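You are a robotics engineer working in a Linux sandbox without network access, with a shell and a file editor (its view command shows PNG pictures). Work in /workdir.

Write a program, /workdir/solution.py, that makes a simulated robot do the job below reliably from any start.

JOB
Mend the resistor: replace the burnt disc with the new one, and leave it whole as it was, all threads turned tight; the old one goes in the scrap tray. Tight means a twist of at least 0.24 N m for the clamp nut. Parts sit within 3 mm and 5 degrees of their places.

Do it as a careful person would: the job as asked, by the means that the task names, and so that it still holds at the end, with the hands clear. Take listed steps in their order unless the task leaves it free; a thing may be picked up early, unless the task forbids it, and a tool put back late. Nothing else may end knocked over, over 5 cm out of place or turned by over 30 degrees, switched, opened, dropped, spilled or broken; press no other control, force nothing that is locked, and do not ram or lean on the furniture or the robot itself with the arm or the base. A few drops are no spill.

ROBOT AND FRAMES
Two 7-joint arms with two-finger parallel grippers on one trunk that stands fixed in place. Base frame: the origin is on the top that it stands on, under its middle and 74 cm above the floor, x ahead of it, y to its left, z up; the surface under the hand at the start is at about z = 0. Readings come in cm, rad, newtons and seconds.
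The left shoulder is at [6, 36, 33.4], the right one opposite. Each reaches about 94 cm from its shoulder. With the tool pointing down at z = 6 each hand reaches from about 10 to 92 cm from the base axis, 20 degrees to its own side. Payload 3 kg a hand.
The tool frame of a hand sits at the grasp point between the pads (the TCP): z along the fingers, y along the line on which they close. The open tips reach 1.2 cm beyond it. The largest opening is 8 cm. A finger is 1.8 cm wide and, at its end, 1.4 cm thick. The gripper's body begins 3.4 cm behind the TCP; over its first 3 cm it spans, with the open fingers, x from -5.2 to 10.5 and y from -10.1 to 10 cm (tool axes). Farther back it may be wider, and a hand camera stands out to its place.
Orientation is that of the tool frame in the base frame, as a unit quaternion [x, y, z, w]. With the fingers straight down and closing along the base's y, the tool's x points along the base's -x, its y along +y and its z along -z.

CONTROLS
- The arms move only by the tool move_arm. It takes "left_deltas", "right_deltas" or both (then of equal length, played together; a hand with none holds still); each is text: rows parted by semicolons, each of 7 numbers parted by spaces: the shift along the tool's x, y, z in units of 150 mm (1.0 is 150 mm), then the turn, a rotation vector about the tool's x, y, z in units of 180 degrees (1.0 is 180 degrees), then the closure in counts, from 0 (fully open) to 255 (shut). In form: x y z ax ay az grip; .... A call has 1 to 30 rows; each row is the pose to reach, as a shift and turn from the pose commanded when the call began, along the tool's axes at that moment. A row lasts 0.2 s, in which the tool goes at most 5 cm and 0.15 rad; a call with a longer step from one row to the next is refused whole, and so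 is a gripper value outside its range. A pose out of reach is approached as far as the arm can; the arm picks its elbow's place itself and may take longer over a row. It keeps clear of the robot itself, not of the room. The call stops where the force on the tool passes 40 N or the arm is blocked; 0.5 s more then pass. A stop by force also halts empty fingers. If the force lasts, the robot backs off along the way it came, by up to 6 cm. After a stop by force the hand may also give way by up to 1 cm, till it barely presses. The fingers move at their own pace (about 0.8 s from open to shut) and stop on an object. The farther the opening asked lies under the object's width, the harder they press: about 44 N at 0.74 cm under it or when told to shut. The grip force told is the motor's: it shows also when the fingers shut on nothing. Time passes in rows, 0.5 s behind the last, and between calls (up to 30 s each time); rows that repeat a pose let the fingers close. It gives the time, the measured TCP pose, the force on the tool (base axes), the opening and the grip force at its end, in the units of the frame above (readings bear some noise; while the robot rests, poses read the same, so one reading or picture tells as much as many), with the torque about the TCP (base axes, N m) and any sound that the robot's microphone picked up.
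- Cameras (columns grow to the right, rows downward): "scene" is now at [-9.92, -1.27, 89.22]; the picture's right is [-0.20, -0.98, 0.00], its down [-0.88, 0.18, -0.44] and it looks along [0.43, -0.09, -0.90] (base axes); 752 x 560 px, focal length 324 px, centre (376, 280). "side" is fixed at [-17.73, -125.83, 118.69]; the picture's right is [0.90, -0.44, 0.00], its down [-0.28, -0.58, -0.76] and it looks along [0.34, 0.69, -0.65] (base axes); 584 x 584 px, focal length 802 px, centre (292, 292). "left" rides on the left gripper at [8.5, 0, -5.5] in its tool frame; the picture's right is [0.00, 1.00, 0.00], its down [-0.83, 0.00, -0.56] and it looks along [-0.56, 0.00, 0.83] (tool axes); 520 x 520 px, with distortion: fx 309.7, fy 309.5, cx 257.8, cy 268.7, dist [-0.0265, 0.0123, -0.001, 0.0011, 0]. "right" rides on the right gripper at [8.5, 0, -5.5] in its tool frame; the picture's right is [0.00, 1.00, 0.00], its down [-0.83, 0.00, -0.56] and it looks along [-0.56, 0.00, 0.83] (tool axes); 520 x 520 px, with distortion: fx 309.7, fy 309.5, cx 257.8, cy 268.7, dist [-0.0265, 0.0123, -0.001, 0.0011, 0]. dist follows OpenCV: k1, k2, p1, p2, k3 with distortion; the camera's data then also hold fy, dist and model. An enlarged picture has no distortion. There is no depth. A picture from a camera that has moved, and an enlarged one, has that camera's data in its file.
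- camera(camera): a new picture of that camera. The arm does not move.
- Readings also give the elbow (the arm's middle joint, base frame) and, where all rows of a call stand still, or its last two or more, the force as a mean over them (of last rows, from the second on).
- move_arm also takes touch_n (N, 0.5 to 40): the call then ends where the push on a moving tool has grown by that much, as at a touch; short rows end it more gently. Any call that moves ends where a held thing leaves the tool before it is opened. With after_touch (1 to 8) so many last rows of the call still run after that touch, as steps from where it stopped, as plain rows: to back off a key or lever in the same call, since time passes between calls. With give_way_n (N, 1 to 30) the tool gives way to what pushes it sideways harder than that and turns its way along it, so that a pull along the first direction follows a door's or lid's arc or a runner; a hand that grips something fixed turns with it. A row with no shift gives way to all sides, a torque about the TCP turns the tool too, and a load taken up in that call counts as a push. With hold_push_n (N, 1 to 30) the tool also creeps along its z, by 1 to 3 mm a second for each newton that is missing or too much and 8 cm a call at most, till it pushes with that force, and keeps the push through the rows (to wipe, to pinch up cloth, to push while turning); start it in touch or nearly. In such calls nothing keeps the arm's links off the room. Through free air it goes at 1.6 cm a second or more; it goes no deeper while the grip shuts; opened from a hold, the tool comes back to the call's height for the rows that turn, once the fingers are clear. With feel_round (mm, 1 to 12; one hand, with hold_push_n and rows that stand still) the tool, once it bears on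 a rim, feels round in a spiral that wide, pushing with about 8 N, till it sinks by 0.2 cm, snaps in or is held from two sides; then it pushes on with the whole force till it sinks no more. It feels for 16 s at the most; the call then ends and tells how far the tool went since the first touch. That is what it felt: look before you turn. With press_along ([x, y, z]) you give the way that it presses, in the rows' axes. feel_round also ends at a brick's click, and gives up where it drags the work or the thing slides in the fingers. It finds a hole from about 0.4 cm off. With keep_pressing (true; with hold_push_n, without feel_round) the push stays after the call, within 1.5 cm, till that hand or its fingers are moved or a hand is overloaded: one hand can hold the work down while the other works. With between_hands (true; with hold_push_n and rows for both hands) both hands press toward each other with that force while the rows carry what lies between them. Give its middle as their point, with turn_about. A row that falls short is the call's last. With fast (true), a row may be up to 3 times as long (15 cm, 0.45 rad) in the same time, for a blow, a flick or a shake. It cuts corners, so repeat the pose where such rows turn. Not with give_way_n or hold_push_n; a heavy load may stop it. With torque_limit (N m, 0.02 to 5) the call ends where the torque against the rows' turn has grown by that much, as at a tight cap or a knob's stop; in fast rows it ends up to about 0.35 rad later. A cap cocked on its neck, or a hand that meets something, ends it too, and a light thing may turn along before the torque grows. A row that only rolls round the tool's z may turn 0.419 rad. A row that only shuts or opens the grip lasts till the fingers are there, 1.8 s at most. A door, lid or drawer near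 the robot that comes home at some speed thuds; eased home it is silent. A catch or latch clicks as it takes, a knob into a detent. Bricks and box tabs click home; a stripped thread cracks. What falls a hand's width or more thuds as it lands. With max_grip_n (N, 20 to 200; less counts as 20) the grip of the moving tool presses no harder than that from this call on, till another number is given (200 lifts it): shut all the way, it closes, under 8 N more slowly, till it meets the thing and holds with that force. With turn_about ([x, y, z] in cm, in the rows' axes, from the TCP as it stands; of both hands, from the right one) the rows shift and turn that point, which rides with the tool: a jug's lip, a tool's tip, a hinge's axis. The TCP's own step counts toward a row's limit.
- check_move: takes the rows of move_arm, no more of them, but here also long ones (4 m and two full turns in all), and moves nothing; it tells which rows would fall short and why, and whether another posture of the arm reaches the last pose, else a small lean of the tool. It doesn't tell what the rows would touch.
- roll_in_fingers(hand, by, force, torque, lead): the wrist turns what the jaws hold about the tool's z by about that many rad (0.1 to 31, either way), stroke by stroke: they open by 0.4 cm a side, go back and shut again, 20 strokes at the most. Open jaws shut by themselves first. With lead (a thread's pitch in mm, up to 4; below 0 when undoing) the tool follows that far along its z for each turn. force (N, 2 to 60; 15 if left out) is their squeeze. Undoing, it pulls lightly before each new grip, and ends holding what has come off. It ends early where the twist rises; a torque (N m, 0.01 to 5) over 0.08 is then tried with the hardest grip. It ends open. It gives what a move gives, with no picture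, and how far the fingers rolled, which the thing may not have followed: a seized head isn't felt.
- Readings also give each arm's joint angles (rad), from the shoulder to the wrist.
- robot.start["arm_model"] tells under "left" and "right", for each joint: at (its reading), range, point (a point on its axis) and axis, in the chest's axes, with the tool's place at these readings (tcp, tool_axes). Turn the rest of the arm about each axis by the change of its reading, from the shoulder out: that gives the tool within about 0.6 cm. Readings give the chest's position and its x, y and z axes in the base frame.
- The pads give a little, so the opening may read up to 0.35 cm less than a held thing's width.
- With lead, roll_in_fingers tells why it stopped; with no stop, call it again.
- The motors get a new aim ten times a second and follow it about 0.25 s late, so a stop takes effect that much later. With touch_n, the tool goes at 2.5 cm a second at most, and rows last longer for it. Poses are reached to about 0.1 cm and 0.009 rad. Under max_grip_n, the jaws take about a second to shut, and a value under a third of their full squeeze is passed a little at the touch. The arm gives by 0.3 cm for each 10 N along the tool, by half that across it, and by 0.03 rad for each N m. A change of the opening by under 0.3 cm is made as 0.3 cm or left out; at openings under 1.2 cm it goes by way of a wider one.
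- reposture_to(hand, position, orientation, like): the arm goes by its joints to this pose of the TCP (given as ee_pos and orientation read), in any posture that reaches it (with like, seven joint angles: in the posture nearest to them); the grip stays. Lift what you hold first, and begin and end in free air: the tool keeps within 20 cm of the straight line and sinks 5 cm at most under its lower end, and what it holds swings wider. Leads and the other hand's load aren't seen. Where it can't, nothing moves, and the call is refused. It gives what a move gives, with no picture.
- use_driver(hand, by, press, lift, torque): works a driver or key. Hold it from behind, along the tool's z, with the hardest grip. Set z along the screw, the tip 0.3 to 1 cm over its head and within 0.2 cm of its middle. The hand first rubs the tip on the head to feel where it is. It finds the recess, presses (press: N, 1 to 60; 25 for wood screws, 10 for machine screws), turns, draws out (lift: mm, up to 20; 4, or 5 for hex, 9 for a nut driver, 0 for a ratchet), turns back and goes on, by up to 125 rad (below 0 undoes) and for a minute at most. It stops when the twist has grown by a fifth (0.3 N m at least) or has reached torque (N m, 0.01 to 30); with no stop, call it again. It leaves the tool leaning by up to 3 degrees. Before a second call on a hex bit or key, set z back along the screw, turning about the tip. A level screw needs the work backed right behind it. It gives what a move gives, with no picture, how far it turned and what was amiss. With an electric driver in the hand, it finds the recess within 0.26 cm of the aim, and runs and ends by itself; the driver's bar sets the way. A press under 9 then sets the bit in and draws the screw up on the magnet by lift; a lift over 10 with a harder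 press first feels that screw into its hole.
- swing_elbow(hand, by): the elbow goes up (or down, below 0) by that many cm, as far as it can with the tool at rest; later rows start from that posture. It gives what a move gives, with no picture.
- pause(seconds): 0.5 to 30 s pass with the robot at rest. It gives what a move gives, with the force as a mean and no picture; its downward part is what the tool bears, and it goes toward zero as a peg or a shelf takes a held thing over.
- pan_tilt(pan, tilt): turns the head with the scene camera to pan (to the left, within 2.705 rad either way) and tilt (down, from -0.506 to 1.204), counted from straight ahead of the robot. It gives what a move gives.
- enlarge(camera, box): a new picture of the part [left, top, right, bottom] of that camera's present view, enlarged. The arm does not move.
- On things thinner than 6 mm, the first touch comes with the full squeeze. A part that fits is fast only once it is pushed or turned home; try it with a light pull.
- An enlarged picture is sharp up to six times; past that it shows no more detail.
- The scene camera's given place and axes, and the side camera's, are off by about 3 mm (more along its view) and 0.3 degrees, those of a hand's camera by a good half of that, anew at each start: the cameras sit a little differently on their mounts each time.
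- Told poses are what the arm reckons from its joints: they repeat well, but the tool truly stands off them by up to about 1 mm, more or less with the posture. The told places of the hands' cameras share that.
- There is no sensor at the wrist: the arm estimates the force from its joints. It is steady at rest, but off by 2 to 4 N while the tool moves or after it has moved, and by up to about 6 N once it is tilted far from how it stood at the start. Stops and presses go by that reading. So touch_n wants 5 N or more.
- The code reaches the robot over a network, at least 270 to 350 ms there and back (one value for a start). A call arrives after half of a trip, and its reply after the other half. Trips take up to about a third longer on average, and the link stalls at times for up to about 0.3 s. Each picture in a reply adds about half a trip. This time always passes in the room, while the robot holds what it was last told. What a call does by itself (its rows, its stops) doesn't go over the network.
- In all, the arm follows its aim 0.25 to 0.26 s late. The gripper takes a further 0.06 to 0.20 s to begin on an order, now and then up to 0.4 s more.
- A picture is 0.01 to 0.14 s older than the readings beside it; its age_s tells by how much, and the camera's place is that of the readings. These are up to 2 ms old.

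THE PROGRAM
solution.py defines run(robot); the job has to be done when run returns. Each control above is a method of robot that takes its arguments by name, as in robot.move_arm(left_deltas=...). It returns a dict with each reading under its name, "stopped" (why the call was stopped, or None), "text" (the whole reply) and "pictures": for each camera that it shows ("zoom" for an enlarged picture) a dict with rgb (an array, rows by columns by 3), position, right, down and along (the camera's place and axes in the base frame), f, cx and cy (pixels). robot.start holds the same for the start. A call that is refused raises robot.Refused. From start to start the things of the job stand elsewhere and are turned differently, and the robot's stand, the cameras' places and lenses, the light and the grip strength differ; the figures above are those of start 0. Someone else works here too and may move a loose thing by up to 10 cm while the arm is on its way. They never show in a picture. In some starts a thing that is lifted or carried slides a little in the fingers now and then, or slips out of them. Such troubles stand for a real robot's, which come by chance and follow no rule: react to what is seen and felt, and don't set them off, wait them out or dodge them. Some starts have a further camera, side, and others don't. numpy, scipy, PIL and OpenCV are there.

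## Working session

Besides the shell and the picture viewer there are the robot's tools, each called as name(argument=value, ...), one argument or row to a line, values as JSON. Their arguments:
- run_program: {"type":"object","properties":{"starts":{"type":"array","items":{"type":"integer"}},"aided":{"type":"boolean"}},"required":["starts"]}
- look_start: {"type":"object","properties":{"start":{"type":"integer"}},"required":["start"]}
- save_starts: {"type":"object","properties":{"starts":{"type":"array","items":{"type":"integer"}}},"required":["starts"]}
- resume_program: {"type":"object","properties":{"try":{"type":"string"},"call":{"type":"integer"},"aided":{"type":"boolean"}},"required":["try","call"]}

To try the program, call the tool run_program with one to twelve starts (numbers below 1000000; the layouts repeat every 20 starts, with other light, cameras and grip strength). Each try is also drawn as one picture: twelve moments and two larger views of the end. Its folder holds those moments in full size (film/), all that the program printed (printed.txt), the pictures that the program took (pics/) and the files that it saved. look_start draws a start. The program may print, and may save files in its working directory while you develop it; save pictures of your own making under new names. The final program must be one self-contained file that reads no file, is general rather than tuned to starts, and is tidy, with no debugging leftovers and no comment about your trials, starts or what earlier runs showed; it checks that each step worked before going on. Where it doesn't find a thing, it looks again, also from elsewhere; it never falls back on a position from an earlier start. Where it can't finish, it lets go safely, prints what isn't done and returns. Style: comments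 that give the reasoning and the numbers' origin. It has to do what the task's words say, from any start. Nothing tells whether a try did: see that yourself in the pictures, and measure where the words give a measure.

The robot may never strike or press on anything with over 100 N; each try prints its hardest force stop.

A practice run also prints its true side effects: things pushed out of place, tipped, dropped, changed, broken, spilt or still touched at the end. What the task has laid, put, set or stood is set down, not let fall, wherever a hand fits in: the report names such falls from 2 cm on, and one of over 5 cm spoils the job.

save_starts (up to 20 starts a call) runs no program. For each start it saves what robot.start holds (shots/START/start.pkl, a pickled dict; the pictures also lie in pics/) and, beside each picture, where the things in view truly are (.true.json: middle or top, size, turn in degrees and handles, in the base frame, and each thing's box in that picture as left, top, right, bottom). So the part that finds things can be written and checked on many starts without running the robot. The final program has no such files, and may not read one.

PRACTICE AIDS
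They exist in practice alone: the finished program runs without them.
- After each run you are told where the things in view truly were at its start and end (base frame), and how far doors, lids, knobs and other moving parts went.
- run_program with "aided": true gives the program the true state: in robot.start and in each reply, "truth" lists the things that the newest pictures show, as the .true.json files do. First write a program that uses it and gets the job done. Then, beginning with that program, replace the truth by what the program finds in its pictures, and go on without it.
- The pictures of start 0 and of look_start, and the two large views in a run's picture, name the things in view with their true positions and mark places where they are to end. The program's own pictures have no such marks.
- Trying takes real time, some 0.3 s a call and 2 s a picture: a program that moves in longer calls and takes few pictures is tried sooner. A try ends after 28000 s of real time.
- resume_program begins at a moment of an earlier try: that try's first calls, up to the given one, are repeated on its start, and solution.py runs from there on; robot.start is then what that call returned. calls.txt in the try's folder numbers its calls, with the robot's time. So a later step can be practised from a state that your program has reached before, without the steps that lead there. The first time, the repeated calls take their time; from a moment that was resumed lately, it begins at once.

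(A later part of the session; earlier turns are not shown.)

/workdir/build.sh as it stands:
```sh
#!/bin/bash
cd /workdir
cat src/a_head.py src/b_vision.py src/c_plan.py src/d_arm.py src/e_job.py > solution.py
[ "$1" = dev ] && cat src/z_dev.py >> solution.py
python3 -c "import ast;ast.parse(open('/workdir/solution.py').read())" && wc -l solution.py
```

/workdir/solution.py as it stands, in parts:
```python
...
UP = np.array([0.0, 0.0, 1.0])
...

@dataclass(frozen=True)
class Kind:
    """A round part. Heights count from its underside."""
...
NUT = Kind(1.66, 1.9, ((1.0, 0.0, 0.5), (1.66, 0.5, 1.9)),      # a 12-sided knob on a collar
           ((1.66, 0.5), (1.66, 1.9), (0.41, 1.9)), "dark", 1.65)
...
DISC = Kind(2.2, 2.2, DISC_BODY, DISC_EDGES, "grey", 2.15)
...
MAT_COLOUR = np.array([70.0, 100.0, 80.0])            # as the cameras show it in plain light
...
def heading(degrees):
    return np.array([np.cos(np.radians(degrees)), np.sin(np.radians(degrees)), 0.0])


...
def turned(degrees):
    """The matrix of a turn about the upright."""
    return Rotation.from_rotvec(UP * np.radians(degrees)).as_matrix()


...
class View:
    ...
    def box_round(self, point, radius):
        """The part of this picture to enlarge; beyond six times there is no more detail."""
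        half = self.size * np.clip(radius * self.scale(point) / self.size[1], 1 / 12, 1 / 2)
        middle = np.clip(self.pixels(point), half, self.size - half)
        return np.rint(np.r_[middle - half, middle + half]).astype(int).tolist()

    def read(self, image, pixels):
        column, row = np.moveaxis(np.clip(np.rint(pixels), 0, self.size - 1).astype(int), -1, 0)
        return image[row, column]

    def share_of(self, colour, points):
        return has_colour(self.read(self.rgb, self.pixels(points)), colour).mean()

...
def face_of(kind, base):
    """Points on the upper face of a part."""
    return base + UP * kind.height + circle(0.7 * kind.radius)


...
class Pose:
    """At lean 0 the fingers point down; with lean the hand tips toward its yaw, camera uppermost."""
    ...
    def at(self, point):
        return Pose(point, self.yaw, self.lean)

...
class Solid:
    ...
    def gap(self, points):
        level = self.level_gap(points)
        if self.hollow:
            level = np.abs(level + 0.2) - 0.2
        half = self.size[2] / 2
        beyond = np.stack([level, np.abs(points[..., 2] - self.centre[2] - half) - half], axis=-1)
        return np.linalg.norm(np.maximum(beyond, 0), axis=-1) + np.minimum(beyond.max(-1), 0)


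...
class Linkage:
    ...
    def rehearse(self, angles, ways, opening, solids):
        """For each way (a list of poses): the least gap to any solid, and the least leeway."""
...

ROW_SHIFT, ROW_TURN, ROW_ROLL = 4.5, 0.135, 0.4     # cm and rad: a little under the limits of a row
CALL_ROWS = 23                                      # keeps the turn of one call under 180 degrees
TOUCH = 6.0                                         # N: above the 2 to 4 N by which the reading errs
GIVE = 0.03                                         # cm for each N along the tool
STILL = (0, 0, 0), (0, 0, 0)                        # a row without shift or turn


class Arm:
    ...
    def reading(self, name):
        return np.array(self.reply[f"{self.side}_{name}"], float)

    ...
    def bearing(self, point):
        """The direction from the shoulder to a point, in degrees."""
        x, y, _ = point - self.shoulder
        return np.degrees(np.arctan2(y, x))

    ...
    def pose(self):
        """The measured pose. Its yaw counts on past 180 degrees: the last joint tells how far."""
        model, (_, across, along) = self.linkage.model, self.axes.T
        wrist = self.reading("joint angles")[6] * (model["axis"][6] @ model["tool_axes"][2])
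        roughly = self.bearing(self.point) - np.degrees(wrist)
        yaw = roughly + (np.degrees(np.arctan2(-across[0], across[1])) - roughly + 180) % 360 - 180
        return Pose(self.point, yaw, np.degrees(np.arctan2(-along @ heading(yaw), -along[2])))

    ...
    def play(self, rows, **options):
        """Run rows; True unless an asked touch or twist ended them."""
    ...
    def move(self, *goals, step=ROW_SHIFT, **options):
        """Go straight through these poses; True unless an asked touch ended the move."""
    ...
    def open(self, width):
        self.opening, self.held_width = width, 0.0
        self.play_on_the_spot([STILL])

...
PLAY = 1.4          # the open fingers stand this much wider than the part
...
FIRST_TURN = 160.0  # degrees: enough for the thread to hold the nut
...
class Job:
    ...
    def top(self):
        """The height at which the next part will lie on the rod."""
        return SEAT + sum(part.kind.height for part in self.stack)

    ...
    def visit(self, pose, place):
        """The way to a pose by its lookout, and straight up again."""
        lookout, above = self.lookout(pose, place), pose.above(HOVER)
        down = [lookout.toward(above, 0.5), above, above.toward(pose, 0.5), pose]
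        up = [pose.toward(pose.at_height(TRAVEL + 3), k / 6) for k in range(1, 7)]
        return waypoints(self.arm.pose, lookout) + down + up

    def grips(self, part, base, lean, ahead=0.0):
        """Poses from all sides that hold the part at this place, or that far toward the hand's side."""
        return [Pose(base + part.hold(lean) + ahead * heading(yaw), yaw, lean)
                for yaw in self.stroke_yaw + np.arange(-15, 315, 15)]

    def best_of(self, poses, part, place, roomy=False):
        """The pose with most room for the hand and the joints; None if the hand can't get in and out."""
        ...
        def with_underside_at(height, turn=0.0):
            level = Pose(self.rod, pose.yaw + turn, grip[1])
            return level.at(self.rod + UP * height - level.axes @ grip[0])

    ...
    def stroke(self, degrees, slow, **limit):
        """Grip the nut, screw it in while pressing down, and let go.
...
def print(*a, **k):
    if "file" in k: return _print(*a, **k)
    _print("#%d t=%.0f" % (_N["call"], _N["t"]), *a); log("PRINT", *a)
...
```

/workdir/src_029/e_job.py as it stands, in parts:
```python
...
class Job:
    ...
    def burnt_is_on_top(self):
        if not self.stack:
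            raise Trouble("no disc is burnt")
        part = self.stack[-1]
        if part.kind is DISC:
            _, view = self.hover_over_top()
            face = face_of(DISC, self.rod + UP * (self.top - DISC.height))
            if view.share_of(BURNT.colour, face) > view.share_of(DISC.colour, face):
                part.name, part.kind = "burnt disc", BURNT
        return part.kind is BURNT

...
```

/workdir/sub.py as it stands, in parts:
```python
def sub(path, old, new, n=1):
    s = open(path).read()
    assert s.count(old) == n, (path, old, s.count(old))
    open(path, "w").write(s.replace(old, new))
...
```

```bash
cd /workdir && sed -n 331,660p src/e_job.py; cat src/z_dev.py; cat sub.py
```

```text
                if pose and (next_lean == part.lean
                             or self.best_of(self.grips(part, spot, next_lean), part, "mat", roomy)):
                    return pose
        raise Setback(f"there is no room for the {part.name}")

    # ---- Taking ----

    def hover_over_top(self, yaw=None):
        """Bring the open hand over the stack's top part; gives the pose that grips it, and a picture."""
        part = self.stack[-1]
        pose = self.pose_at_rod(part, self.top - part.kind.height + part.raised)
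        pose = Pose(pose.point, pose.yaw if yaw is None else yaw, pose.lean)
        self.arm.opening = part.width + PLAY
        self.arm.travel(pose.at_height(TRAVEL))
        view = self.measure_rod()
        return pose.at(self.rod + UP * pose.point[2]), view

    def burnt_is_on_top(self):
        if not self.stack:
            raise Trouble("no disc is burnt")
        part = self.stack[-1]
        if part.kind is DISC:
            _, view = self.hover_over_top()
            if view.share_of("black", face_of(DISC, self.rod + UP * (self.top - DISC.height))) > 0.5:
                part.name, part.kind = "burnt disc", BURNT
        return part.kind is BURNT

    def close_on(self, part, pose):
        """Come straight down round a part, by feel, and grip it."""
        self.arm.move(pose.at_height(self.arm.point[2]))
        self.arm.move(pose, touch_n=TOUCH)
        if self.arm.point[2] - pose.point[2] > 0.3 or not self.arm.grip(part.width):
            part.bad_yaws += (pose.yaw,)
            raise Setback(f"the fingers did not get round the {part.name}")
        part.lean, part.bad_yaws = pose.lean, ()

    def lift_off(self, part):
        """Take the top part off the rod."""
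        if part is self.nut:
            self.undo()
        else:
            # A fin overhangs the disc under it, so the pads can take in the whole height of its rim.
            pose, _ = self.hover_over_top()
            self.close_on(part, pose.above(-0.4 if part.kind is FIN else 0.0))
        self.stack.pop()
        part.where = "hand"
        # Slowly and by feel, so that a ring that jams does not lift the resistor with it.
        clear = self.arm.pose.at_height(ROD_TOP + 0.5 + part.hold(part.lean)[2])
        if not any(self.arm.move(clear, touch_n=TOUCH + 2) for _ in range(4)):
            raise Setback(f"the {part.name} sticks on the rod")

    def pick_up(self, part, wanted_lean):
        """Take a part from where it lies, with this lean if there is room for it. Look first."""
        for lean in (wanted_lean, LEAN - wanted_lean, LEAN / 2):
            if pose := self.best_of(self.grips(part, part.base, lean), part, "mat"):
                break
            self.bad_spots.append(part.base)
        else:
            part.where = "lost"
            raise Setback(f"the hand cannot get at the {part.name}")
        self.arm.opening = part.width + PLAY
        self.arm.travel(self.lookout(pose, "mat"))
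        self.locate(part)
        if part.where == "mat":
            self.close_on(part, pose.at(part.base + part.hold(pose.lean)))
            part.where = "hand"

    # ---- Putting ----

    def set_down(self, part, pose):
        """Lower the part till it touches, let go, and see that it lies there."""
        self.arm.move(pose.above(HOVER), pose.above(3.5))
        self.arm.move(pose.above(0.8), touch_n=TOUCH)
        self.arm.move(pose.above(-0.8), step=0.2, touch_n=TOUCH)
        if self.arm.point[2] - pose.point[2] > 0.6:
            raise Setback(f"something is in the way of the {part.name}")
        self.arm.open(part.width + PLAY)
        part.where, part.base = "lost", flat(pose.point)
        self.arm.move(pose.above(HOVER))
        self.locate(part)

    def park(self, part, next_lean=None):
        """Set the held part on the mat; it is to be taken up with the same lean, if none is given."""
        pose = self.free_spot(part, part.lean if next_lean is None else next_lean)
        spot, reach = flat(pose.point), part.kind.radius + 1.5
        self.bad_spots.append(spot)      # until it has proved good
        self.arm.travel(self.lookout(pose, "mat"))
        if self.arm.look(spot, reach + 1).share_of("mat", spot + grid(reach, 0.5)) < 0.85:
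            raise Setback(f"something lies where the {part.name} was to go")
        self.set_down(part, pose)
        self.bad_spots.pop()

    def scrap(self, part):
        """Lay the burnt disc in the tray. That stands so near the shoulder that the hand has to lean."""
        if part.lean != LEAN:
            return self.park(part, LEAN)
        # Tipped by the steeper hand, the disc's edge hangs 3 mm lower. Near the tray's wall the
        # hand's ridge comes down outside the rim, so there the hand may keep its lean.
        middle = self.tray.centre + FLOOR * UP
        steep = [pose for ahead in (-1.5, 0.0, 1.5)
                 for pose in self.grips(part, middle + 0.3 * UP, TRAY_LEAN, ahead)]
        pose = self.best_of(steep + self.grips(part, middle, LEAN, ahead=2.7), part, "tray")
        if pose is None:
            raise Setback("the hand cannot get at the tray")
        self.arm.travel(self.lookout(pose, "tray"))
        view = self.arm.look(self.tray.centre, 14.0)
        centre, yaw, score = match_marks(view, box_marks(TRAY, "red"), self.tray.centre, 4.0)
        shift = centre - self.tray.centre
        if score < 0.5 or np.linalg.norm(shift) > 2.5:
            raise Setback("the tray is not where it was")
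        self.tray.centre, self.tray.yaw = centre, yaw
        self.set_down(part, pose.at(pose.point + shift))

    def measure_grip(self, part):
        """The held part's underside in the tool frame and the lean that makes it level.

        None if it has slid so far in the fingers that it had better be gripped anew.
        """
        pose, axes = self.arm.pose, self.arm.axes
        base = pose.point - part.hold(part.lean)
        view = self.arm.look(base + UP * part.kind.height / 2, part.kind.radius + 1.3)
        level = fit_near(view, part.kind.shape, base, 0.6, height_doubt=0.3)[0]
        tipped = refine(view, part.kind.shape, level.base, UP, 0.3, hinge=axes[:, 1])
        fit = tipped if tipped.share > level.share + 0.05 else level
        tilt = np.degrees(np.arcsin(fit.axis @ heading(pose.yaw)))
        if fit.share < GOOD_FIT or abs(tilt) > 4 or np.linalg.norm(fit.base - base) > 0.7:
            return None
        return (fit.base - pose.point) @ axes, pose.lean - tilt

    def slide_on(self, goal):
        """Lower the held part down the rod; True once it is felt to lie in its place.

        On the way it may catch on the stud's tip and on the sleeve's rim.
        """
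        for _ in range(4):
            if (self.arm.move(goal.above(-0.05), touch_n=TOUCH + 2)
                    and self.arm.move(goal.above(-0.8), step=0.2, touch_n=TOUCH)):
                return False      # nothing bears it
            if self.arm.point[2] - goal.point[2] < 0.25:
                return True
            self.arm.feel_for_hole()
            felt = flat(self.arm.point - goal.point)
            goal, self.rod = goal.at(goal.point + felt), self.rod + felt
        return False

    def mount(self, part):
        """Put the held part on the rod. One camera measures both, so its errors cancel."""
        if part.lean != part.lean_at(self.top):
            return self.park(part, part.lean_at(self.top))
        pose = self.pose_at_rod(part, self.top)
        self.arm.travel(self.lookout(pose, "rod"))
        self.measure_rod()
        grip = self.measure_grip(part)
        if grip is None:
            return self.park(part)

        def with_underside_at(height, turn=0.0):
            level = Pose(self.rod, pose.yaw + turn, grip[1])
            return level.at(self.rod + UP * height - level.axes @ grip[0])

        self.arm.move(with_underside_at(ROD_TOP + 2.5))
        self.arm.move(with_underside_at(ROD_TOP + 0.4))      # a short move ends more exactly
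        if part is self.nut:
            on_stud = self.slide_on(with_underside_at(self.top + THREAD))
            seated = on_stud and self.start_thread(with_underside_at)
        else:
            seated = self.slide_on(with_underside_at(self.top))
        if not seated:
            self.arm.move(self.arm.pose.at_height(TRAVEL), touch_n=2 * TOUCH)
            raise Setback(f"the {part.name} did not go on the rod")
        self.arm.open(part.width + PLAY)
        self.stack.append(part)
        part.where = "rod"
        if part is not self.nut:
            self.check_top()

    def check_top(self):
        """Rise, and see that the part last put on lies on the stack."""
        self.arm.move(self.arm.pose.at_height(TRAVEL))
        try:
            self.measure_rod()
        except Setback:
            part = self.stack.pop()
            part.where, part.base = "lost", self.rod
            raise

    # ---- The nut ----

    @property
    def stroke_yaw(self):
        """Where an undoing stroke begins, so that it lies midway in the wrist's range."""
        return self.arm.bearing(self.rod) - 106

    def round_nut(self, yaw):
        """Open the fingers, turn them back to this yaw, and centre them on the nut anew.

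        Gripped 2 mm off the middle, the resistor would wobble in the stroke and its foot walk round.
        """
        self.arm.opening, self.arm.held_width = self.nut.width + NUT_PLAY, 0.0
        self.arm.roll(yaw - self.arm.pose.yaw)
        with suppress(Setback):      # without a good fit, the last one has to do
            self.measure_rod()
        self.arm.move(Pose(self.rod + UP * (self.top - NUT.height + self.nut.raised + NUT.hold), yaw))

    def grip_nut(self):
        if not self.arm.grip(self.nut.width):
            raise Setback("the fingers did not find the nut")

    def holds_fast(self):
        """Try the nut with a light pull; the resistor weighs more than that."""
        return not self.arm.move(self.arm.pose.above(0.6), step=0.1, touch_n=TOUCH + 1)

    def undo(self):
        """Unscrew the nut stroke by stroke, and end holding it."""
        nut = self.nut
        self.close_on(nut, self.hover_over_top(self.stroke_yaw)[0])
        for _ in range(12):
            if not nut.raised:
                self.arm.press(PUSH)
                self.arm.roll(60.0, step=0.2)
            self.arm.press(LIGHT_PUSH)
            self.arm.roll(self.stroke_yaw + STROKE - self.arm.pose.yaw)
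            self.arm.relax()
            nut.raised = min(nut.raised + PITCH * STROKE / 360, THREAD)
            if nut.raised == THREAD and not self.holds_fast():
                return
            self.round_nut(self.stroke_yaw)
            self.grip_nut()
        raise Setback("the nut does not come off")

    def start_thread(self, with_underside_at):
        """Give the nut on the stud a first turn; True if the thread then holds it."""
        taking = self.top + THREAD
        # About the rod's axis, not the hand's: the nut may sit a little off the middle.
        self.arm.move(*[with_underside_at(taking, turn) for turn in np.linspace(0, -FIRST_TURN, 23)[1:]],
                      hold_push_n=5)
        self.nut.raised = THREAD - PITCH * FIRST_TURN / 360
        return self.holds_fast()

    def stroke(self, degrees, slow, **limit):
        """Grip the nut, screw it in while pressing down, and let go.

        Gives the twist that the nut stood at the end, or None if the limit ended the stroke. The
        reading errs by up to 0.35 N m with the wrist's angle; against the open hand's that drops out.
        """
        start = self.arm.pose.yaw
        if start - degrees < self.stroke_yaw:
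            start = self.stroke_yaw + STROKE
        self.round_nut(start)
        self.grip_nut()
        self.arm.press(PUSH if slow else LIGHT_PUSH)
        free = self.arm.roll(-degrees, step=0.1 if slow else ROW_ROLL, **limit)
        self.nut.raised = max(self.nut.raised - PITCH * (start - self.arm.pose.yaw) / 360, 0.0)
        loaded = self.arm.reading("ft_torque")[2]
        self.arm.relax()      # or the hand would sink when the fingers open
        self.arm.open(self.nut.width + NUT_PLAY)
        return loaded - self.arm.reading("ft_torque")[2] if free else None

    def comes_tight(self):
        """Turn on in steps of 12 degrees, each worth 0.13 N m; False if the nut still runs free.

        A reading is noisy, and drops where the pads slip over a corner of the knob. So the nut
        counts as tight once the readings' excess over the asked twist adds up to three doubts.
        """
        twists = np.empty(0)
        for _ in range(8):
            twists = np.append(twists, self.stroke(12.0, slow=True))
            if np.maximum(twists - TIGHT, 0).sum() > 3 * TWIST_DOUBT:
                return True
            if twists.mean() < TWIST_DOUBT:
                break
        return False

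    def tighten(self):
        """Quick strokes bring the nut near the plate, slow ones onto it, and short ones make it tight."""
        nut = self.nut
        may_bear = self.arm.point[2] > TRAVEL - 1      # the hand comes back after a setback
        if may_bear:
            self.close_on(nut, self.hover_over_top()[0])
        for _ in range(24):
            if may_bear and self.comes_tight():
                break
            left = 360 * nut.raised / PITCH - BY_FEEL
            slow = left < 60
            # The limits lie under the twist that turns the foot; a quick stroke reads less steadily.
            degrees, limit = (140.0, 0.35) if slow else (min(STROKE, left), 0.5)
            twist = self.stroke(degrees, slow, torque_limit=limit)
            may_bear = twist is None or twist > TWIST_DOUBT
        else:
            raise Setback("the nut did not come tight")
        nut.raised = 0.0
        self.arm.move(self.arm.pose.at_height(TRAVEL))
        if not self.shows_on_rod(NUT, self.top - NUT.height):
            raise Setback("the nut is not down on the plate")

    # ---- Giving up ----

    def let_go(self):
        """Set down what is in the hand, where that can be done, and take the hand away."""
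        try:
            self.free_the_hand()
            if self.held:
                self.park(self.held)
            self.go_home()
        except (Setback, Trouble, self.robot.Refused) as why:
            print(f"The hand could not be cleared: {why}.")

    def left_to_do(self):
        undone = [f"the {part.name} is not on the rod" for part in self.parts
                  if part.kind is not BURNT and part.where != "rod"]
        if not any(part.where == "tray" for part in self.parts):
            undone.append("the burnt disc is not in the tray")
        return "; ".join(undone + ["the nut is not known to be tight"])


def run(robot):
    job = Job(robot)
    try:
        job.mend()
        print("The resistor is mended, and the burnt disc is in the scrap tray.")
    except (Setback, Trouble, robot.Refused) as why:
        job.let_go()
        print(f"Stopped: {why}. Not done: {job.left_to_do()}.")


# ---- development logging (not in the final program) ----
import pickle, time, traceback, os
from PIL import Image
np.set_printoptions(precision=2, suppress=True, linewidth=200)
_LOG = []
_N = {"call": 0, "t": 0.0, "truth": None, "pic": 0}
def log(*a):
    with open("log.txt", "a") as f: print(*a, file=f)
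class _Proxy:
    def __init__(s, robot): s._r = robot; s.start = robot.start; s.Refused = robot.Refused
    def __getattr__(s, name):
        fn = getattr(s._r, name)
        def call(**kw):
            r = fn(**kw); _N["call"] += 1
            if "t" in r: _N["t"] = r["t"]
            short = {k: (v if not k.endswith("deltas") else "%d rows" % (v.count(";") + 1)) for k, v in kw.items()}
            h = "left" if "left_deltas" in kw else "right"
            extra = [l for l in r["text"].split("\n") if not l.startswith(("left", "right", "chest", "head", "t:", "stopped"))]
            if h + "_ee_pos" in r:
                log("  #%d %.1f %s %s p%s F%s Tz %s w%s j%s %s %s" % (_N["call"], _N["t"], name, short, r[h + "_ee_pos"], r[h + "_force"], r[h + "_ft_torque"][2], r[h + "_gripper_width"], np.array(r[h + "_joint angles"]), r["stopped"] or "", extra or ""))
            else:
                log("  #%d %s %s %s" % (_N["call"], name, short, r["text"][:150] if name == "check_move" else ""))
            if r.get("truth"):
                log("     truth", "; ".join("%s %s %s t%s" % (t["name"], t.get("centre"), t.get("yaw"), t.get("tilt")) for t in r["truth"] if "centre" in t and t["name"] != "leaflet"))
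            if r.get("pictures", {}).get("zoom"):
                pickle.dump(dict(pic=r["pictures"]["zoom"], truth=r.get("truth")), open("p%03d.pkl" % _N["call"], "wb"))
            return r
        return call
def _trace(cls, names):
    for n in names:
        def wrap(fn, n=n):
            def inner(self, *a, **k):
                if n == "bring":
                    log("#%d t=%.0f" % (_N["call"], _N["t"]))
                log("%s(%s)" % (n, ", ".join(getattr(x, "name", None) or (str(x) if not callable(x) else "fn") for x in a)))
                out = fn(self, *a, **k)
                if n in ("calibrate",): log("   rod", self.rod.round(3).tolist(), "camera error", self.arm.camera_error.round(3).tolist())
                elif n == "measure_rod": log("   rod", self.rod.round(3).tolist())
                elif n == "survey": log("   ", self.foot, self.tray, self.dish, self.leaflet[0])
                elif n in ("locate", "search"): log("   ->", a[0].where, a[0].base)
                elif n in ("fit_stack", "hover_over_top"): pass
                elif out is not None and not isinstance(out, View): log("   %s ->" % n, out)
                return out
            return inner
        if hasattr(cls, n): setattr(cls, n, wrap(getattr(cls, n)))
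_trace(Job, "bring survey calibrate measure_rod locate search fell_on_rod shows_on_rod go_home free_the_hand pose_at_rod free_spot burnt_is_on_top close_on lift_off pick_up set_down park scrap measure_grip slide_on stroke comes_tight mount holds_fast undo start_thread tighten check_top".split())
AUDIT = False
_tighten = Job.tighten
def _audited(self):
    _tighten(self)
    if AUDIT and self.arm.reply.get("truth"):
        def yaws():
            T = self.arm.reply["truth"]
            return [[t["yaw"] for t in T if t["name"] == n and abs(t["centre"][2] - z) < 0.5][:1] for n, z in (("clamp nut", 16.5), ("blue disc", 6.1))]
        log("AUDIT begins")
        self.arm.move(self.pose_at_rod(self.nut, 15.6), touch_n=6)
        a = yaws(); self.grip_nut(); self.arm.roll(-22, step=0.05); b = yaws()
        print("audit (nut, foot) before", a, "after a free 22 degree turn", b)
        self.arm.open(4.7); self.arm.move(self.arm.pose.at_height(TRAVEL))
Job.tighten = _audited
_refine = refine
def refine(view, shape, *a, **k):
    out = _refine(view, shape, *a, **k)
    if shape[1] is STUD_TIP or k.get("hinge") is not None: log("     refine", out.base.round(3).tolist(), out.axis.round(3).tolist(), round(out.share, 2))
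    return out
_fit_near = fit_near
def fit_near(view, shape, *a, **k):
    out = _fit_near(view, shape, *a, **k)
    log("     fits", [(f.base.round(3).tolist(), round(f.share, 2)) for f in out[:2]])
    return out
_print = print
def print(*a, **k):
    if "file" in k: return _print(*a, **k)
    _print("#%d t=%.0f" % (_N["call"], _N["t"]), *a); log("PRINT", *a)
_run = run
def run(robot):
    try: _run(_Proxy(robot))
    except Exception: print(traceback.format_exc()[-1500:])
    print("end")
def sub(path, old, new, n=1):
    s = open(path).read()
    assert s.count(old) == n, (path, old, s.count(old))
    open(path, "w").write(s.replace(old, new))
A, E, C, H, V = "src/d_arm.py", "src/e_job.py", "src/c_plan.py", "src/a_head.py", "src/b_vision.py"
```

```bash
cd /workdir && cp -r src src_038 && awk 'length > 100 {print FILENAME": "FNR": "length": "$0}' src/[a-e]_*.py; ./build.sh; python3 -m pyflakes solution.py 2>&1 | head; python3 - <<'E'
import ast,re,collections
s=open('/workdir/solution.py').read()
t=ast.parse(s)
names=[]
for n in ast.walk(t):
    if isinstance(n,(ast.FunctionDef,ast.ClassDef)): names.append(n.name)
    if isinstance(n,ast.Name) and isinstance(n.ctx,ast.Store): names.append(n.id)
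    if isinstance(n,ast.Attribute) and isinstance(n.ctx,ast.Store): names.append(n.attr)
    if isinstance(n,ast.arg): names.append(n.arg)
loads=collections.Counter()
for n in ast.walk(t):
    if isinstance(n,ast.Name) and isinstance(n.ctx,ast.Load): loads[n.id]+=1
    if isinstance(n,ast.Attribute) and isinstance(n.ctx,ast.Load): loads[n.attr]+=1
print([n for n in set(names) if not loads[n]])
E
```

```text
src/b_vision.py: 12: 102:         # The mat tells the light's strength and tint; where little of it shows, the given gain holds.
src/b_vision.py: 15: 101:         self.gain = MAT_COLOUR / np.median(rgb[greenish], axis=0) if greenish.mean() > 0.15 else gain
src/b_vision.py: 137: 102:     return np.sum(shown * contrast / (contrast + 0.15), 1) / np.maximum(shown.sum(1), len(points) / 2)
src/b_vision.py: 261: 101:     """Where on the mat, and how turned, the marks best meet their colours; and how well (0 to 1)."""
src/c_plan.py: 12: 101:     """At lean 0 the fingers point down; with lean the hand tips toward its yaw, camera uppermost."""
src/c_plan.py: 57: 105:         beyond = np.abs((points - self.centre) @ turned(self.yaw))[..., :2] - np.array(self.size[:2]) / 2
src/c_plan.py: 58: 107:         return np.linalg.norm(np.maximum(beyond, 0), axis=-1) + np.minimum(beyond.max(-1), 0) - self.radius
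src/c_plan.py: 98: 101:         self.model = {key: np.array(value, float) for key, value in start["arm_model"][side].items()}
src/c_plan.py: 99: 101:         self.chest = np.array(start["chest position"], float), np.array(start["chest axes"], float).T
src/c_plan.py: 127: 103:             rates = np.dstack([np.cross(axes, tcp[:, None] - joints) / lever, axes]).transpose(0, 2, 1)
src/c_plan.py: 154: 101:             centres = np.hstack([points[:, None] + balls[:, :3] @ tools.transpose(0, 2, 1), forearm])
src/d_arm.py: 9: 101: TOUCH = 6.0                                         # N: above the 2 to 4 N by which the reading errs
src/d_arm.py: 25: 101:         self.camera_error = np.zeros(3)      # in the tool frame: by this it sees things out of place
src/d_arm.py: 102: 101:                 count = int(max(np.linalg.norm(goal.point - last.point) / step, turn / ROW_TURN)) + 1
src/d_arm.py: 116: 101:         """Rise by feel; where the folded arm bars the way, step away from the shoulder and go on."""
src/d_arm.py: 123: 106:                 self.move(self.pose.at(self.point + 2 * heading(self.bearing(self.point))), touch_n=TOUCH)
src/d_arm.py: 126: 103:         """Go to this pose by the joints, in the posture that the arm began in, if that can be done."""
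src/d_arm.py: 149: 102:         self.play([STILL, STILL], hold_push_n=8, feel_round=4, press_along=(-UP @ self.axes).tolist())
src/d_arm.py: 165: 104:         reply = self.robot.enlarge(camera=self.side, box=self.first_view.box_round(as_at_first, radius))
src/e_job.py: 7: 101: HOME = np.array([36.0, 54.0, 44.0])   # of the left hand, the right one opposite: off the head's view
src/e_job.py: 48: 103:         """The TCP's place from its underside. A leaning finger's corner hangs 1.5 cm under the TCP."""
src/e_job.py: 118: 102:         """Keep a part that is safely in the hand; else open, so as not to drag the resistor along."""
src/e_job.py: 287: 104:         """Poses from all sides that hold the part at this place, or that far toward the hand's side."""
src/e_job.py: 292: 105:         """The pose with most room for the hand and the joints; None if the hand can't get in and out."""
src/e_job.py: 293: 104:         ways, yaws = [self.visit(pose, place) for pose in poses], np.array([pose.yaw for pose in poses])
src/e_job.py: 294: 106:         gap, leeway = self.arm.linkage.rehearse(self.arm.reading("joint angles"), ways, part.width + PLAY,
src/e_job.py: 315: 101:         """A pose that sets the held part on bare mat, where it can be taken again with that lean."""
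src/e_job.py: 332: 101:                              or self.best_of(self.grips(part, spot, next_lean), part, "mat", roomy)):
src/e_job.py: 339: 105:         """Bring the open hand over the stack's top part; gives the pose that grips it, and a picture."""
src/e_job.py: 354: 101:             if view.share_of("black", face_of(DISC, self.rod + UP * (self.top - DISC.height))) > 0.5:
src/e_job.py: 372: 101:             # A fin overhangs the disc under it, so the pads can take in the whole height of its rim.
src/e_job.py: 413: 102:         """Set the held part on the mat; it is to be taken up with the same lean, if none is given."""
src/e_job.py: 424: 105:         """Lay the burnt disc in the tray. That stands so near the shoulder that the hand has to lean."""
src/e_job.py: 527: 101:         Gripped 2 mm off the middle, the resistor would wobble in the stroke and its foot walk round.
src/e_job.py: 533: 102:         self.arm.move(Pose(self.rod + UP * (self.top - NUT.height + self.nut.raised + NUT.hold), yaw))
src/e_job.py: 565: 105:         self.arm.move(*[with_underside_at(taking, turn) for turn in np.linspace(0, -FIRST_TURN, 23)[1:]],
src/e_job.py: 574: 102:         reading errs by up to 0.35 N m with the wrist's angle; against the open hand's that drops out.
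src/e_job.py: 605: 106:         """Quick strokes bring the nut near the plate, slow ones onto it, and short ones make it tight."""
src/e_job.py: 615: 101:             # The limits lie under the twist that turns the foot; a quick stroke reads less steadily.
1353 solution.py
python3.13: No module named pyflakes
['run', '_', '__init__']
```

```bash
cd /workdir && cp solution.py /tmp/before.py && python3 - <<'E'
from sub import *
sub(V,"# The mat tells the light's strength and tint; where little of it shows, the given gain holds.","# The mat tells the light's strength and tint; where little of it shows, the old gain holds.")
sub(V,"""        self.gain = MAT_COLOUR / np.median(rgb[greenish], axis=0) if greenish.mean() > 0.15 else gain
""","""        self.gain = MAT_COLOUR / np.median(rgb[greenish], 0) if greenish.mean() > 0.15 else gain
""")
sub(V,"""    return np.sum(shown * contrast / (contrast + 0.15), 1) / np.maximum(shown.sum(1), len(points) / 2)
""","""    count = np.maximum(shown.sum(1), len(points) / 2)
    return np.sum(shown * contrast / (contrast + 0.15), 1) / count
""")
sub(V,'"""Where on the mat, and how turned, the marks best meet their colours; and how well (0 to 1)."""','"""Where on the mat and how turned the marks best meet their colours, and how well (0 to 1)."""')
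sub(C,'"""At lean 0 the fingers point down; with lean the hand tips toward its yaw, camera uppermost."""','"""At lean 0 the fingers point down; with lean the hand tips toward its yaw, camera on top."""')
sub(C,"""@dataclass
class Solid:""",'''def box_gap(beyond):
    """The distance from a box (below 0 inside), from how far a point lies beyond each side."""
    return np.linalg.norm(np.maximum(beyond, 0), axis=-1) + np.minimum(beyond.max(-1), 0)


@dataclass
class Solid:''')
sub(C,"""        beyond = np.abs((points - self.centre) @ turned(self.yaw))[..., :2] - np.array(self.size[:2]) / 2
        return np.linalg.norm(np.maximum(beyond, 0), axis=-1) + np.minimum(beyond.max(-1), 0) - self.radius
""","""        local = (points - self.centre) @ turned(self.yaw)
        return box_gap(np.abs(local[..., :2]) - np.array(self.size[:2]) / 2) - self.radius
""")
sub(C,"""        beyond = np.stack([level, np.abs(points[..., 2] - self.centre[2] - half) - half], axis=-1)
        return np.linalg.norm(np.maximum(beyond, 0), axis=-1) + np.minimum(beyond.max(-1), 0)
""","""        return box_gap(np.stack([level, np.abs(points[..., 2] - self.centre[2] - half) - half], -1))
""")
sub(C,"""        self.model = {key: np.array(value, float) for key, value in start["arm_model"][side].items()}
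        self.chest = np.array(start["chest position"], float), np.array(start["chest axes"], float).T
""","""        self.model = {key: np.array(item, float) for key, item in start["arm_model"][side].items()}
        self.chest = (np.array(start["chest position"], float),
                      np.array(start["chest axes"], float).T)
""")
sub(C,"""            rates = np.dstack([np.cross(axes, tcp[:, None] - joints) / lever, axes]).transpose(0, 2, 1)
""","""            shifts = np.cross(axes, tcp[:, None] - joints) / lever
            rates = np.dstack([shifts, axes]).transpose(0, 2, 1)
""")
sub(C,"""            centres = np.hstack([points[:, None] + balls[:, :3] @ tools.transpose(0, 2, 1), forearm])
""","""            hand = points[:, None] + balls[:, :3] @ tools.transpose(0, 2, 1)
            centres = np.hstack([hand, forearm])
""")
sub(A,"""ROW_SHIFT, ROW_TURN, ROW_ROLL = 4.5, 0.135, 0.4     # cm and rad: a little under the limits of a row
CALL_ROWS = 23                                      # keeps the turn of one call under 180 degrees
TOUCH = 6.0                                         # N: above the 2 to 4 N by which the reading errs
GIVE = 0.03                                         # cm for each N along the tool
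STILL = (0, 0, 0), (0, 0, 0)                        # a row without shift or turn
""","""ROW_SHIFT, ROW_TURN, ROW_ROLL = 4.5, 0.135, 0.4   # cm and rad: a little under the limits of a row
CALL_ROWS = 23                                    # keeps the turn of one call under 180 degrees
TOUCH = 6.0                                       # N: above the 2 to 4 N by which the reading errs
GIVE = 0.03                                       # cm for each N along the tool
STILL = (0, 0, 0), (0, 0, 0)                      # a row without shift or turn
""")
sub(A,"# in the tool frame: by this it sees things out of place","# by this it sees things out of place (tool frame)")
sub(A,"""                count = int(max(np.linalg.norm(goal.point - last.point) / step, turn / ROW_TURN)) + 1
""","""                shift = np.linalg.norm(goal.point - last.point)
                count = int(max(shift / step, turn / ROW_TURN)) + 1
""")
sub(A,'"""Rise by feel; where the folded arm bars the way, step away from the shoulder and go on."""','"""Rise by feel; where the folded arm bars the way, step away from the shoulder first."""')
sub(A,"""                self.move(self.pose.at(self.point + 2 * heading(self.bearing(self.point))), touch_n=TOUCH)
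""","""                outward = heading(self.bearing(self.point))
                self.move(self.pose.at(self.point + 2 * outward), touch_n=TOUCH)
""")
sub(A,'"""Go to this pose by the joints, in the posture that the arm began in, if that can be done."""','"""Go to this pose by the joints, in the posture that the arm began in, if it can."""')
sub(A,"""        self.play([STILL, STILL], hold_push_n=8, feel_round=4, press_along=(-UP @ self.axes).tolist())
""","""        down = (-UP @ self.axes).tolist()
        self.play([STILL, STILL], hold_push_n=8, feel_round=4, press_along=down)
""")
sub(A,"""        reply = self.robot.enlarge(camera=self.side, box=self.first_view.box_round(as_at_first, radius))
""","""        box = self.first_view.box_round(as_at_first, radius)
        reply = self.robot.enlarge(camera=self.side, box=box)
""")
sub(E,"# of the left hand, the right one opposite: off the head's view","# of the left hand (the right opposite): off the head's view")
sub(E,'''"""The TCP's place from its underside. A leaning finger's corner hangs 1.5 cm under the TCP."""''','''"""The TCP's place from its underside. A leaning finger's corner hangs 1.5 cm under it."""''')
sub(E,'"""Keep a part that is safely in the hand; else open, so as not to drag the resistor along."""','"""Keep a part that is safely in the hand; else open, so as not to drag the resistor."""')
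sub(E,'''"""Poses from all sides that hold the part at this place, or that far toward the hand's side."""''','''"""Poses from all sides that hold the part at this place, or that far toward the hand."""''')
sub(E,'''        """The pose with most room for the hand and the joints; None if the hand can't get in and out."""
        ways, yaws = [self.visit(pose, place) for pose in poses], np.array([pose.yaw for pose in poses])
        gap, leeway = self.arm.linkage.rehearse(self.arm.reading("joint angles"), ways, part.width + PLAY,
                                                self.solids(but=part, stack=place != "rod"))
''','''        """The pose with most room for hand and joints; None if the hand can't get in and out."""
        ways = [self.visit(pose, place) for pose in poses]
        yaws = np.array([pose.yaw for pose in poses])
        angles, solids = self.arm.reading("joint angles"), self.solids(part, stack=place != "rod")
        gap, leeway = self.arm.linkage.rehearse(angles, ways, part.width + PLAY, solids)
''')
sub(E,'"""A pose that sets the held part on bare mat, where it can be taken again with that lean."""','"""A pose that sets the held part on bare mat, where it can be taken up with that lean."""')
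sub(E,"""                if pose and (next_lean == part.lean
                             or self.best_of(self.grips(part, spot, next_lean), part, "mat", roomy)):
                    return pose
""","""                anew = self.grips(part, spot, next_lean)
                if pose and (next_lean == part.lean or self.best_of(anew, part, "mat", roomy)):
                    return pose
""")
sub(E,'''"""Bring the open hand over the stack's top part; gives the pose that grips it, and a picture."""''','''"""Bring the open hand over the top part; gives the pose that grips it, and a picture."""''')
sub(E,"""            if view.share_of("black", face_of(DISC, self.rod + UP * (self.top - DISC.height))) > 0.5:
""","""            face = face_of(DISC, self.rod + UP * (self.top - DISC.height))
            if view.share_of("black", face) > 0.5:
""")
sub(E,"# A fin overhangs the disc under it, so the pads can take in the whole height of its rim.","# A fin overhangs the disc under it, so the pads can take in all of its rim.")
sub(E,'"""Set the held part on the mat; it is to be taken up with the same lean, if none is given."""','"""Set the held part on the mat, to be taken up with that lean or else the present one."""')
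sub(E,'"""Lay the burnt disc in the tray. That stands so near the shoulder that the hand has to lean."""','"""Lay the burnt disc in the tray. That is so near the shoulder that the hand must lean."""')
sub(E,"Gripped 2 mm off the middle, the resistor would wobble in the stroke and its foot walk round.","Gripped 2 mm off the middle, the resistor would wobble and its foot walk round.")
sub(E,"""        self.arm.move(Pose(self.rod + UP * (self.top - NUT.height + self.nut.raised + NUT.hold), yaw))
""","""        underside = self.top - NUT.height + self.nut.raised
        self.arm.move(Pose(self.rod + UP * (underside + NUT.hold), yaw))
""")
sub(E,"""        self.arm.move(*[with_underside_at(taking, turn) for turn in np.linspace(0, -FIRST_TURN, 23)[1:]],
                      hold_push_n=5)
""","""        turns = np.linspace(0, -FIRST_TURN, CALL_ROWS)[1:]
        self.arm.move(*[with_underside_at(taking, turn) for turn in turns], hold_push_n=5)
""")
sub(E,"""        Gives the twist that the nut stood at the end, or None if the limit ended the stroke. The
        reading errs by up to 0.35 N m with the wrist's angle; against the open hand's that drops out.
""","""        Gives the twist that the nut stood at the end, or None if the limit ended the stroke.
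        The reading errs by up to 0.35 N m with the wrist's angle, so the open hand's is taken off.
""")
sub(E,'"""Quick strokes bring the nut near the plate, slow ones onto it, and short ones make it tight."""','"""Quick strokes bring the nut near the plate, slow ones onto it, short ones tighten it."""')
sub(E,"# The limits lie under the twist that turns the foot; a quick stroke reads less steadily.","# The limits lie under the twist that turns the foot; quick strokes read less steadily.")
E
./build.sh; awk 'length > 100 {print FNR": "length": "$0}' solution.py; grep -n -i -E "trial|earlier run|start [0-9]|debug|TODO|pickle|open\(\"" solution.py; diff /tmp/before.py solution.py | grep -c '^[<>]'
```

```text
1368 solution.py
113
```

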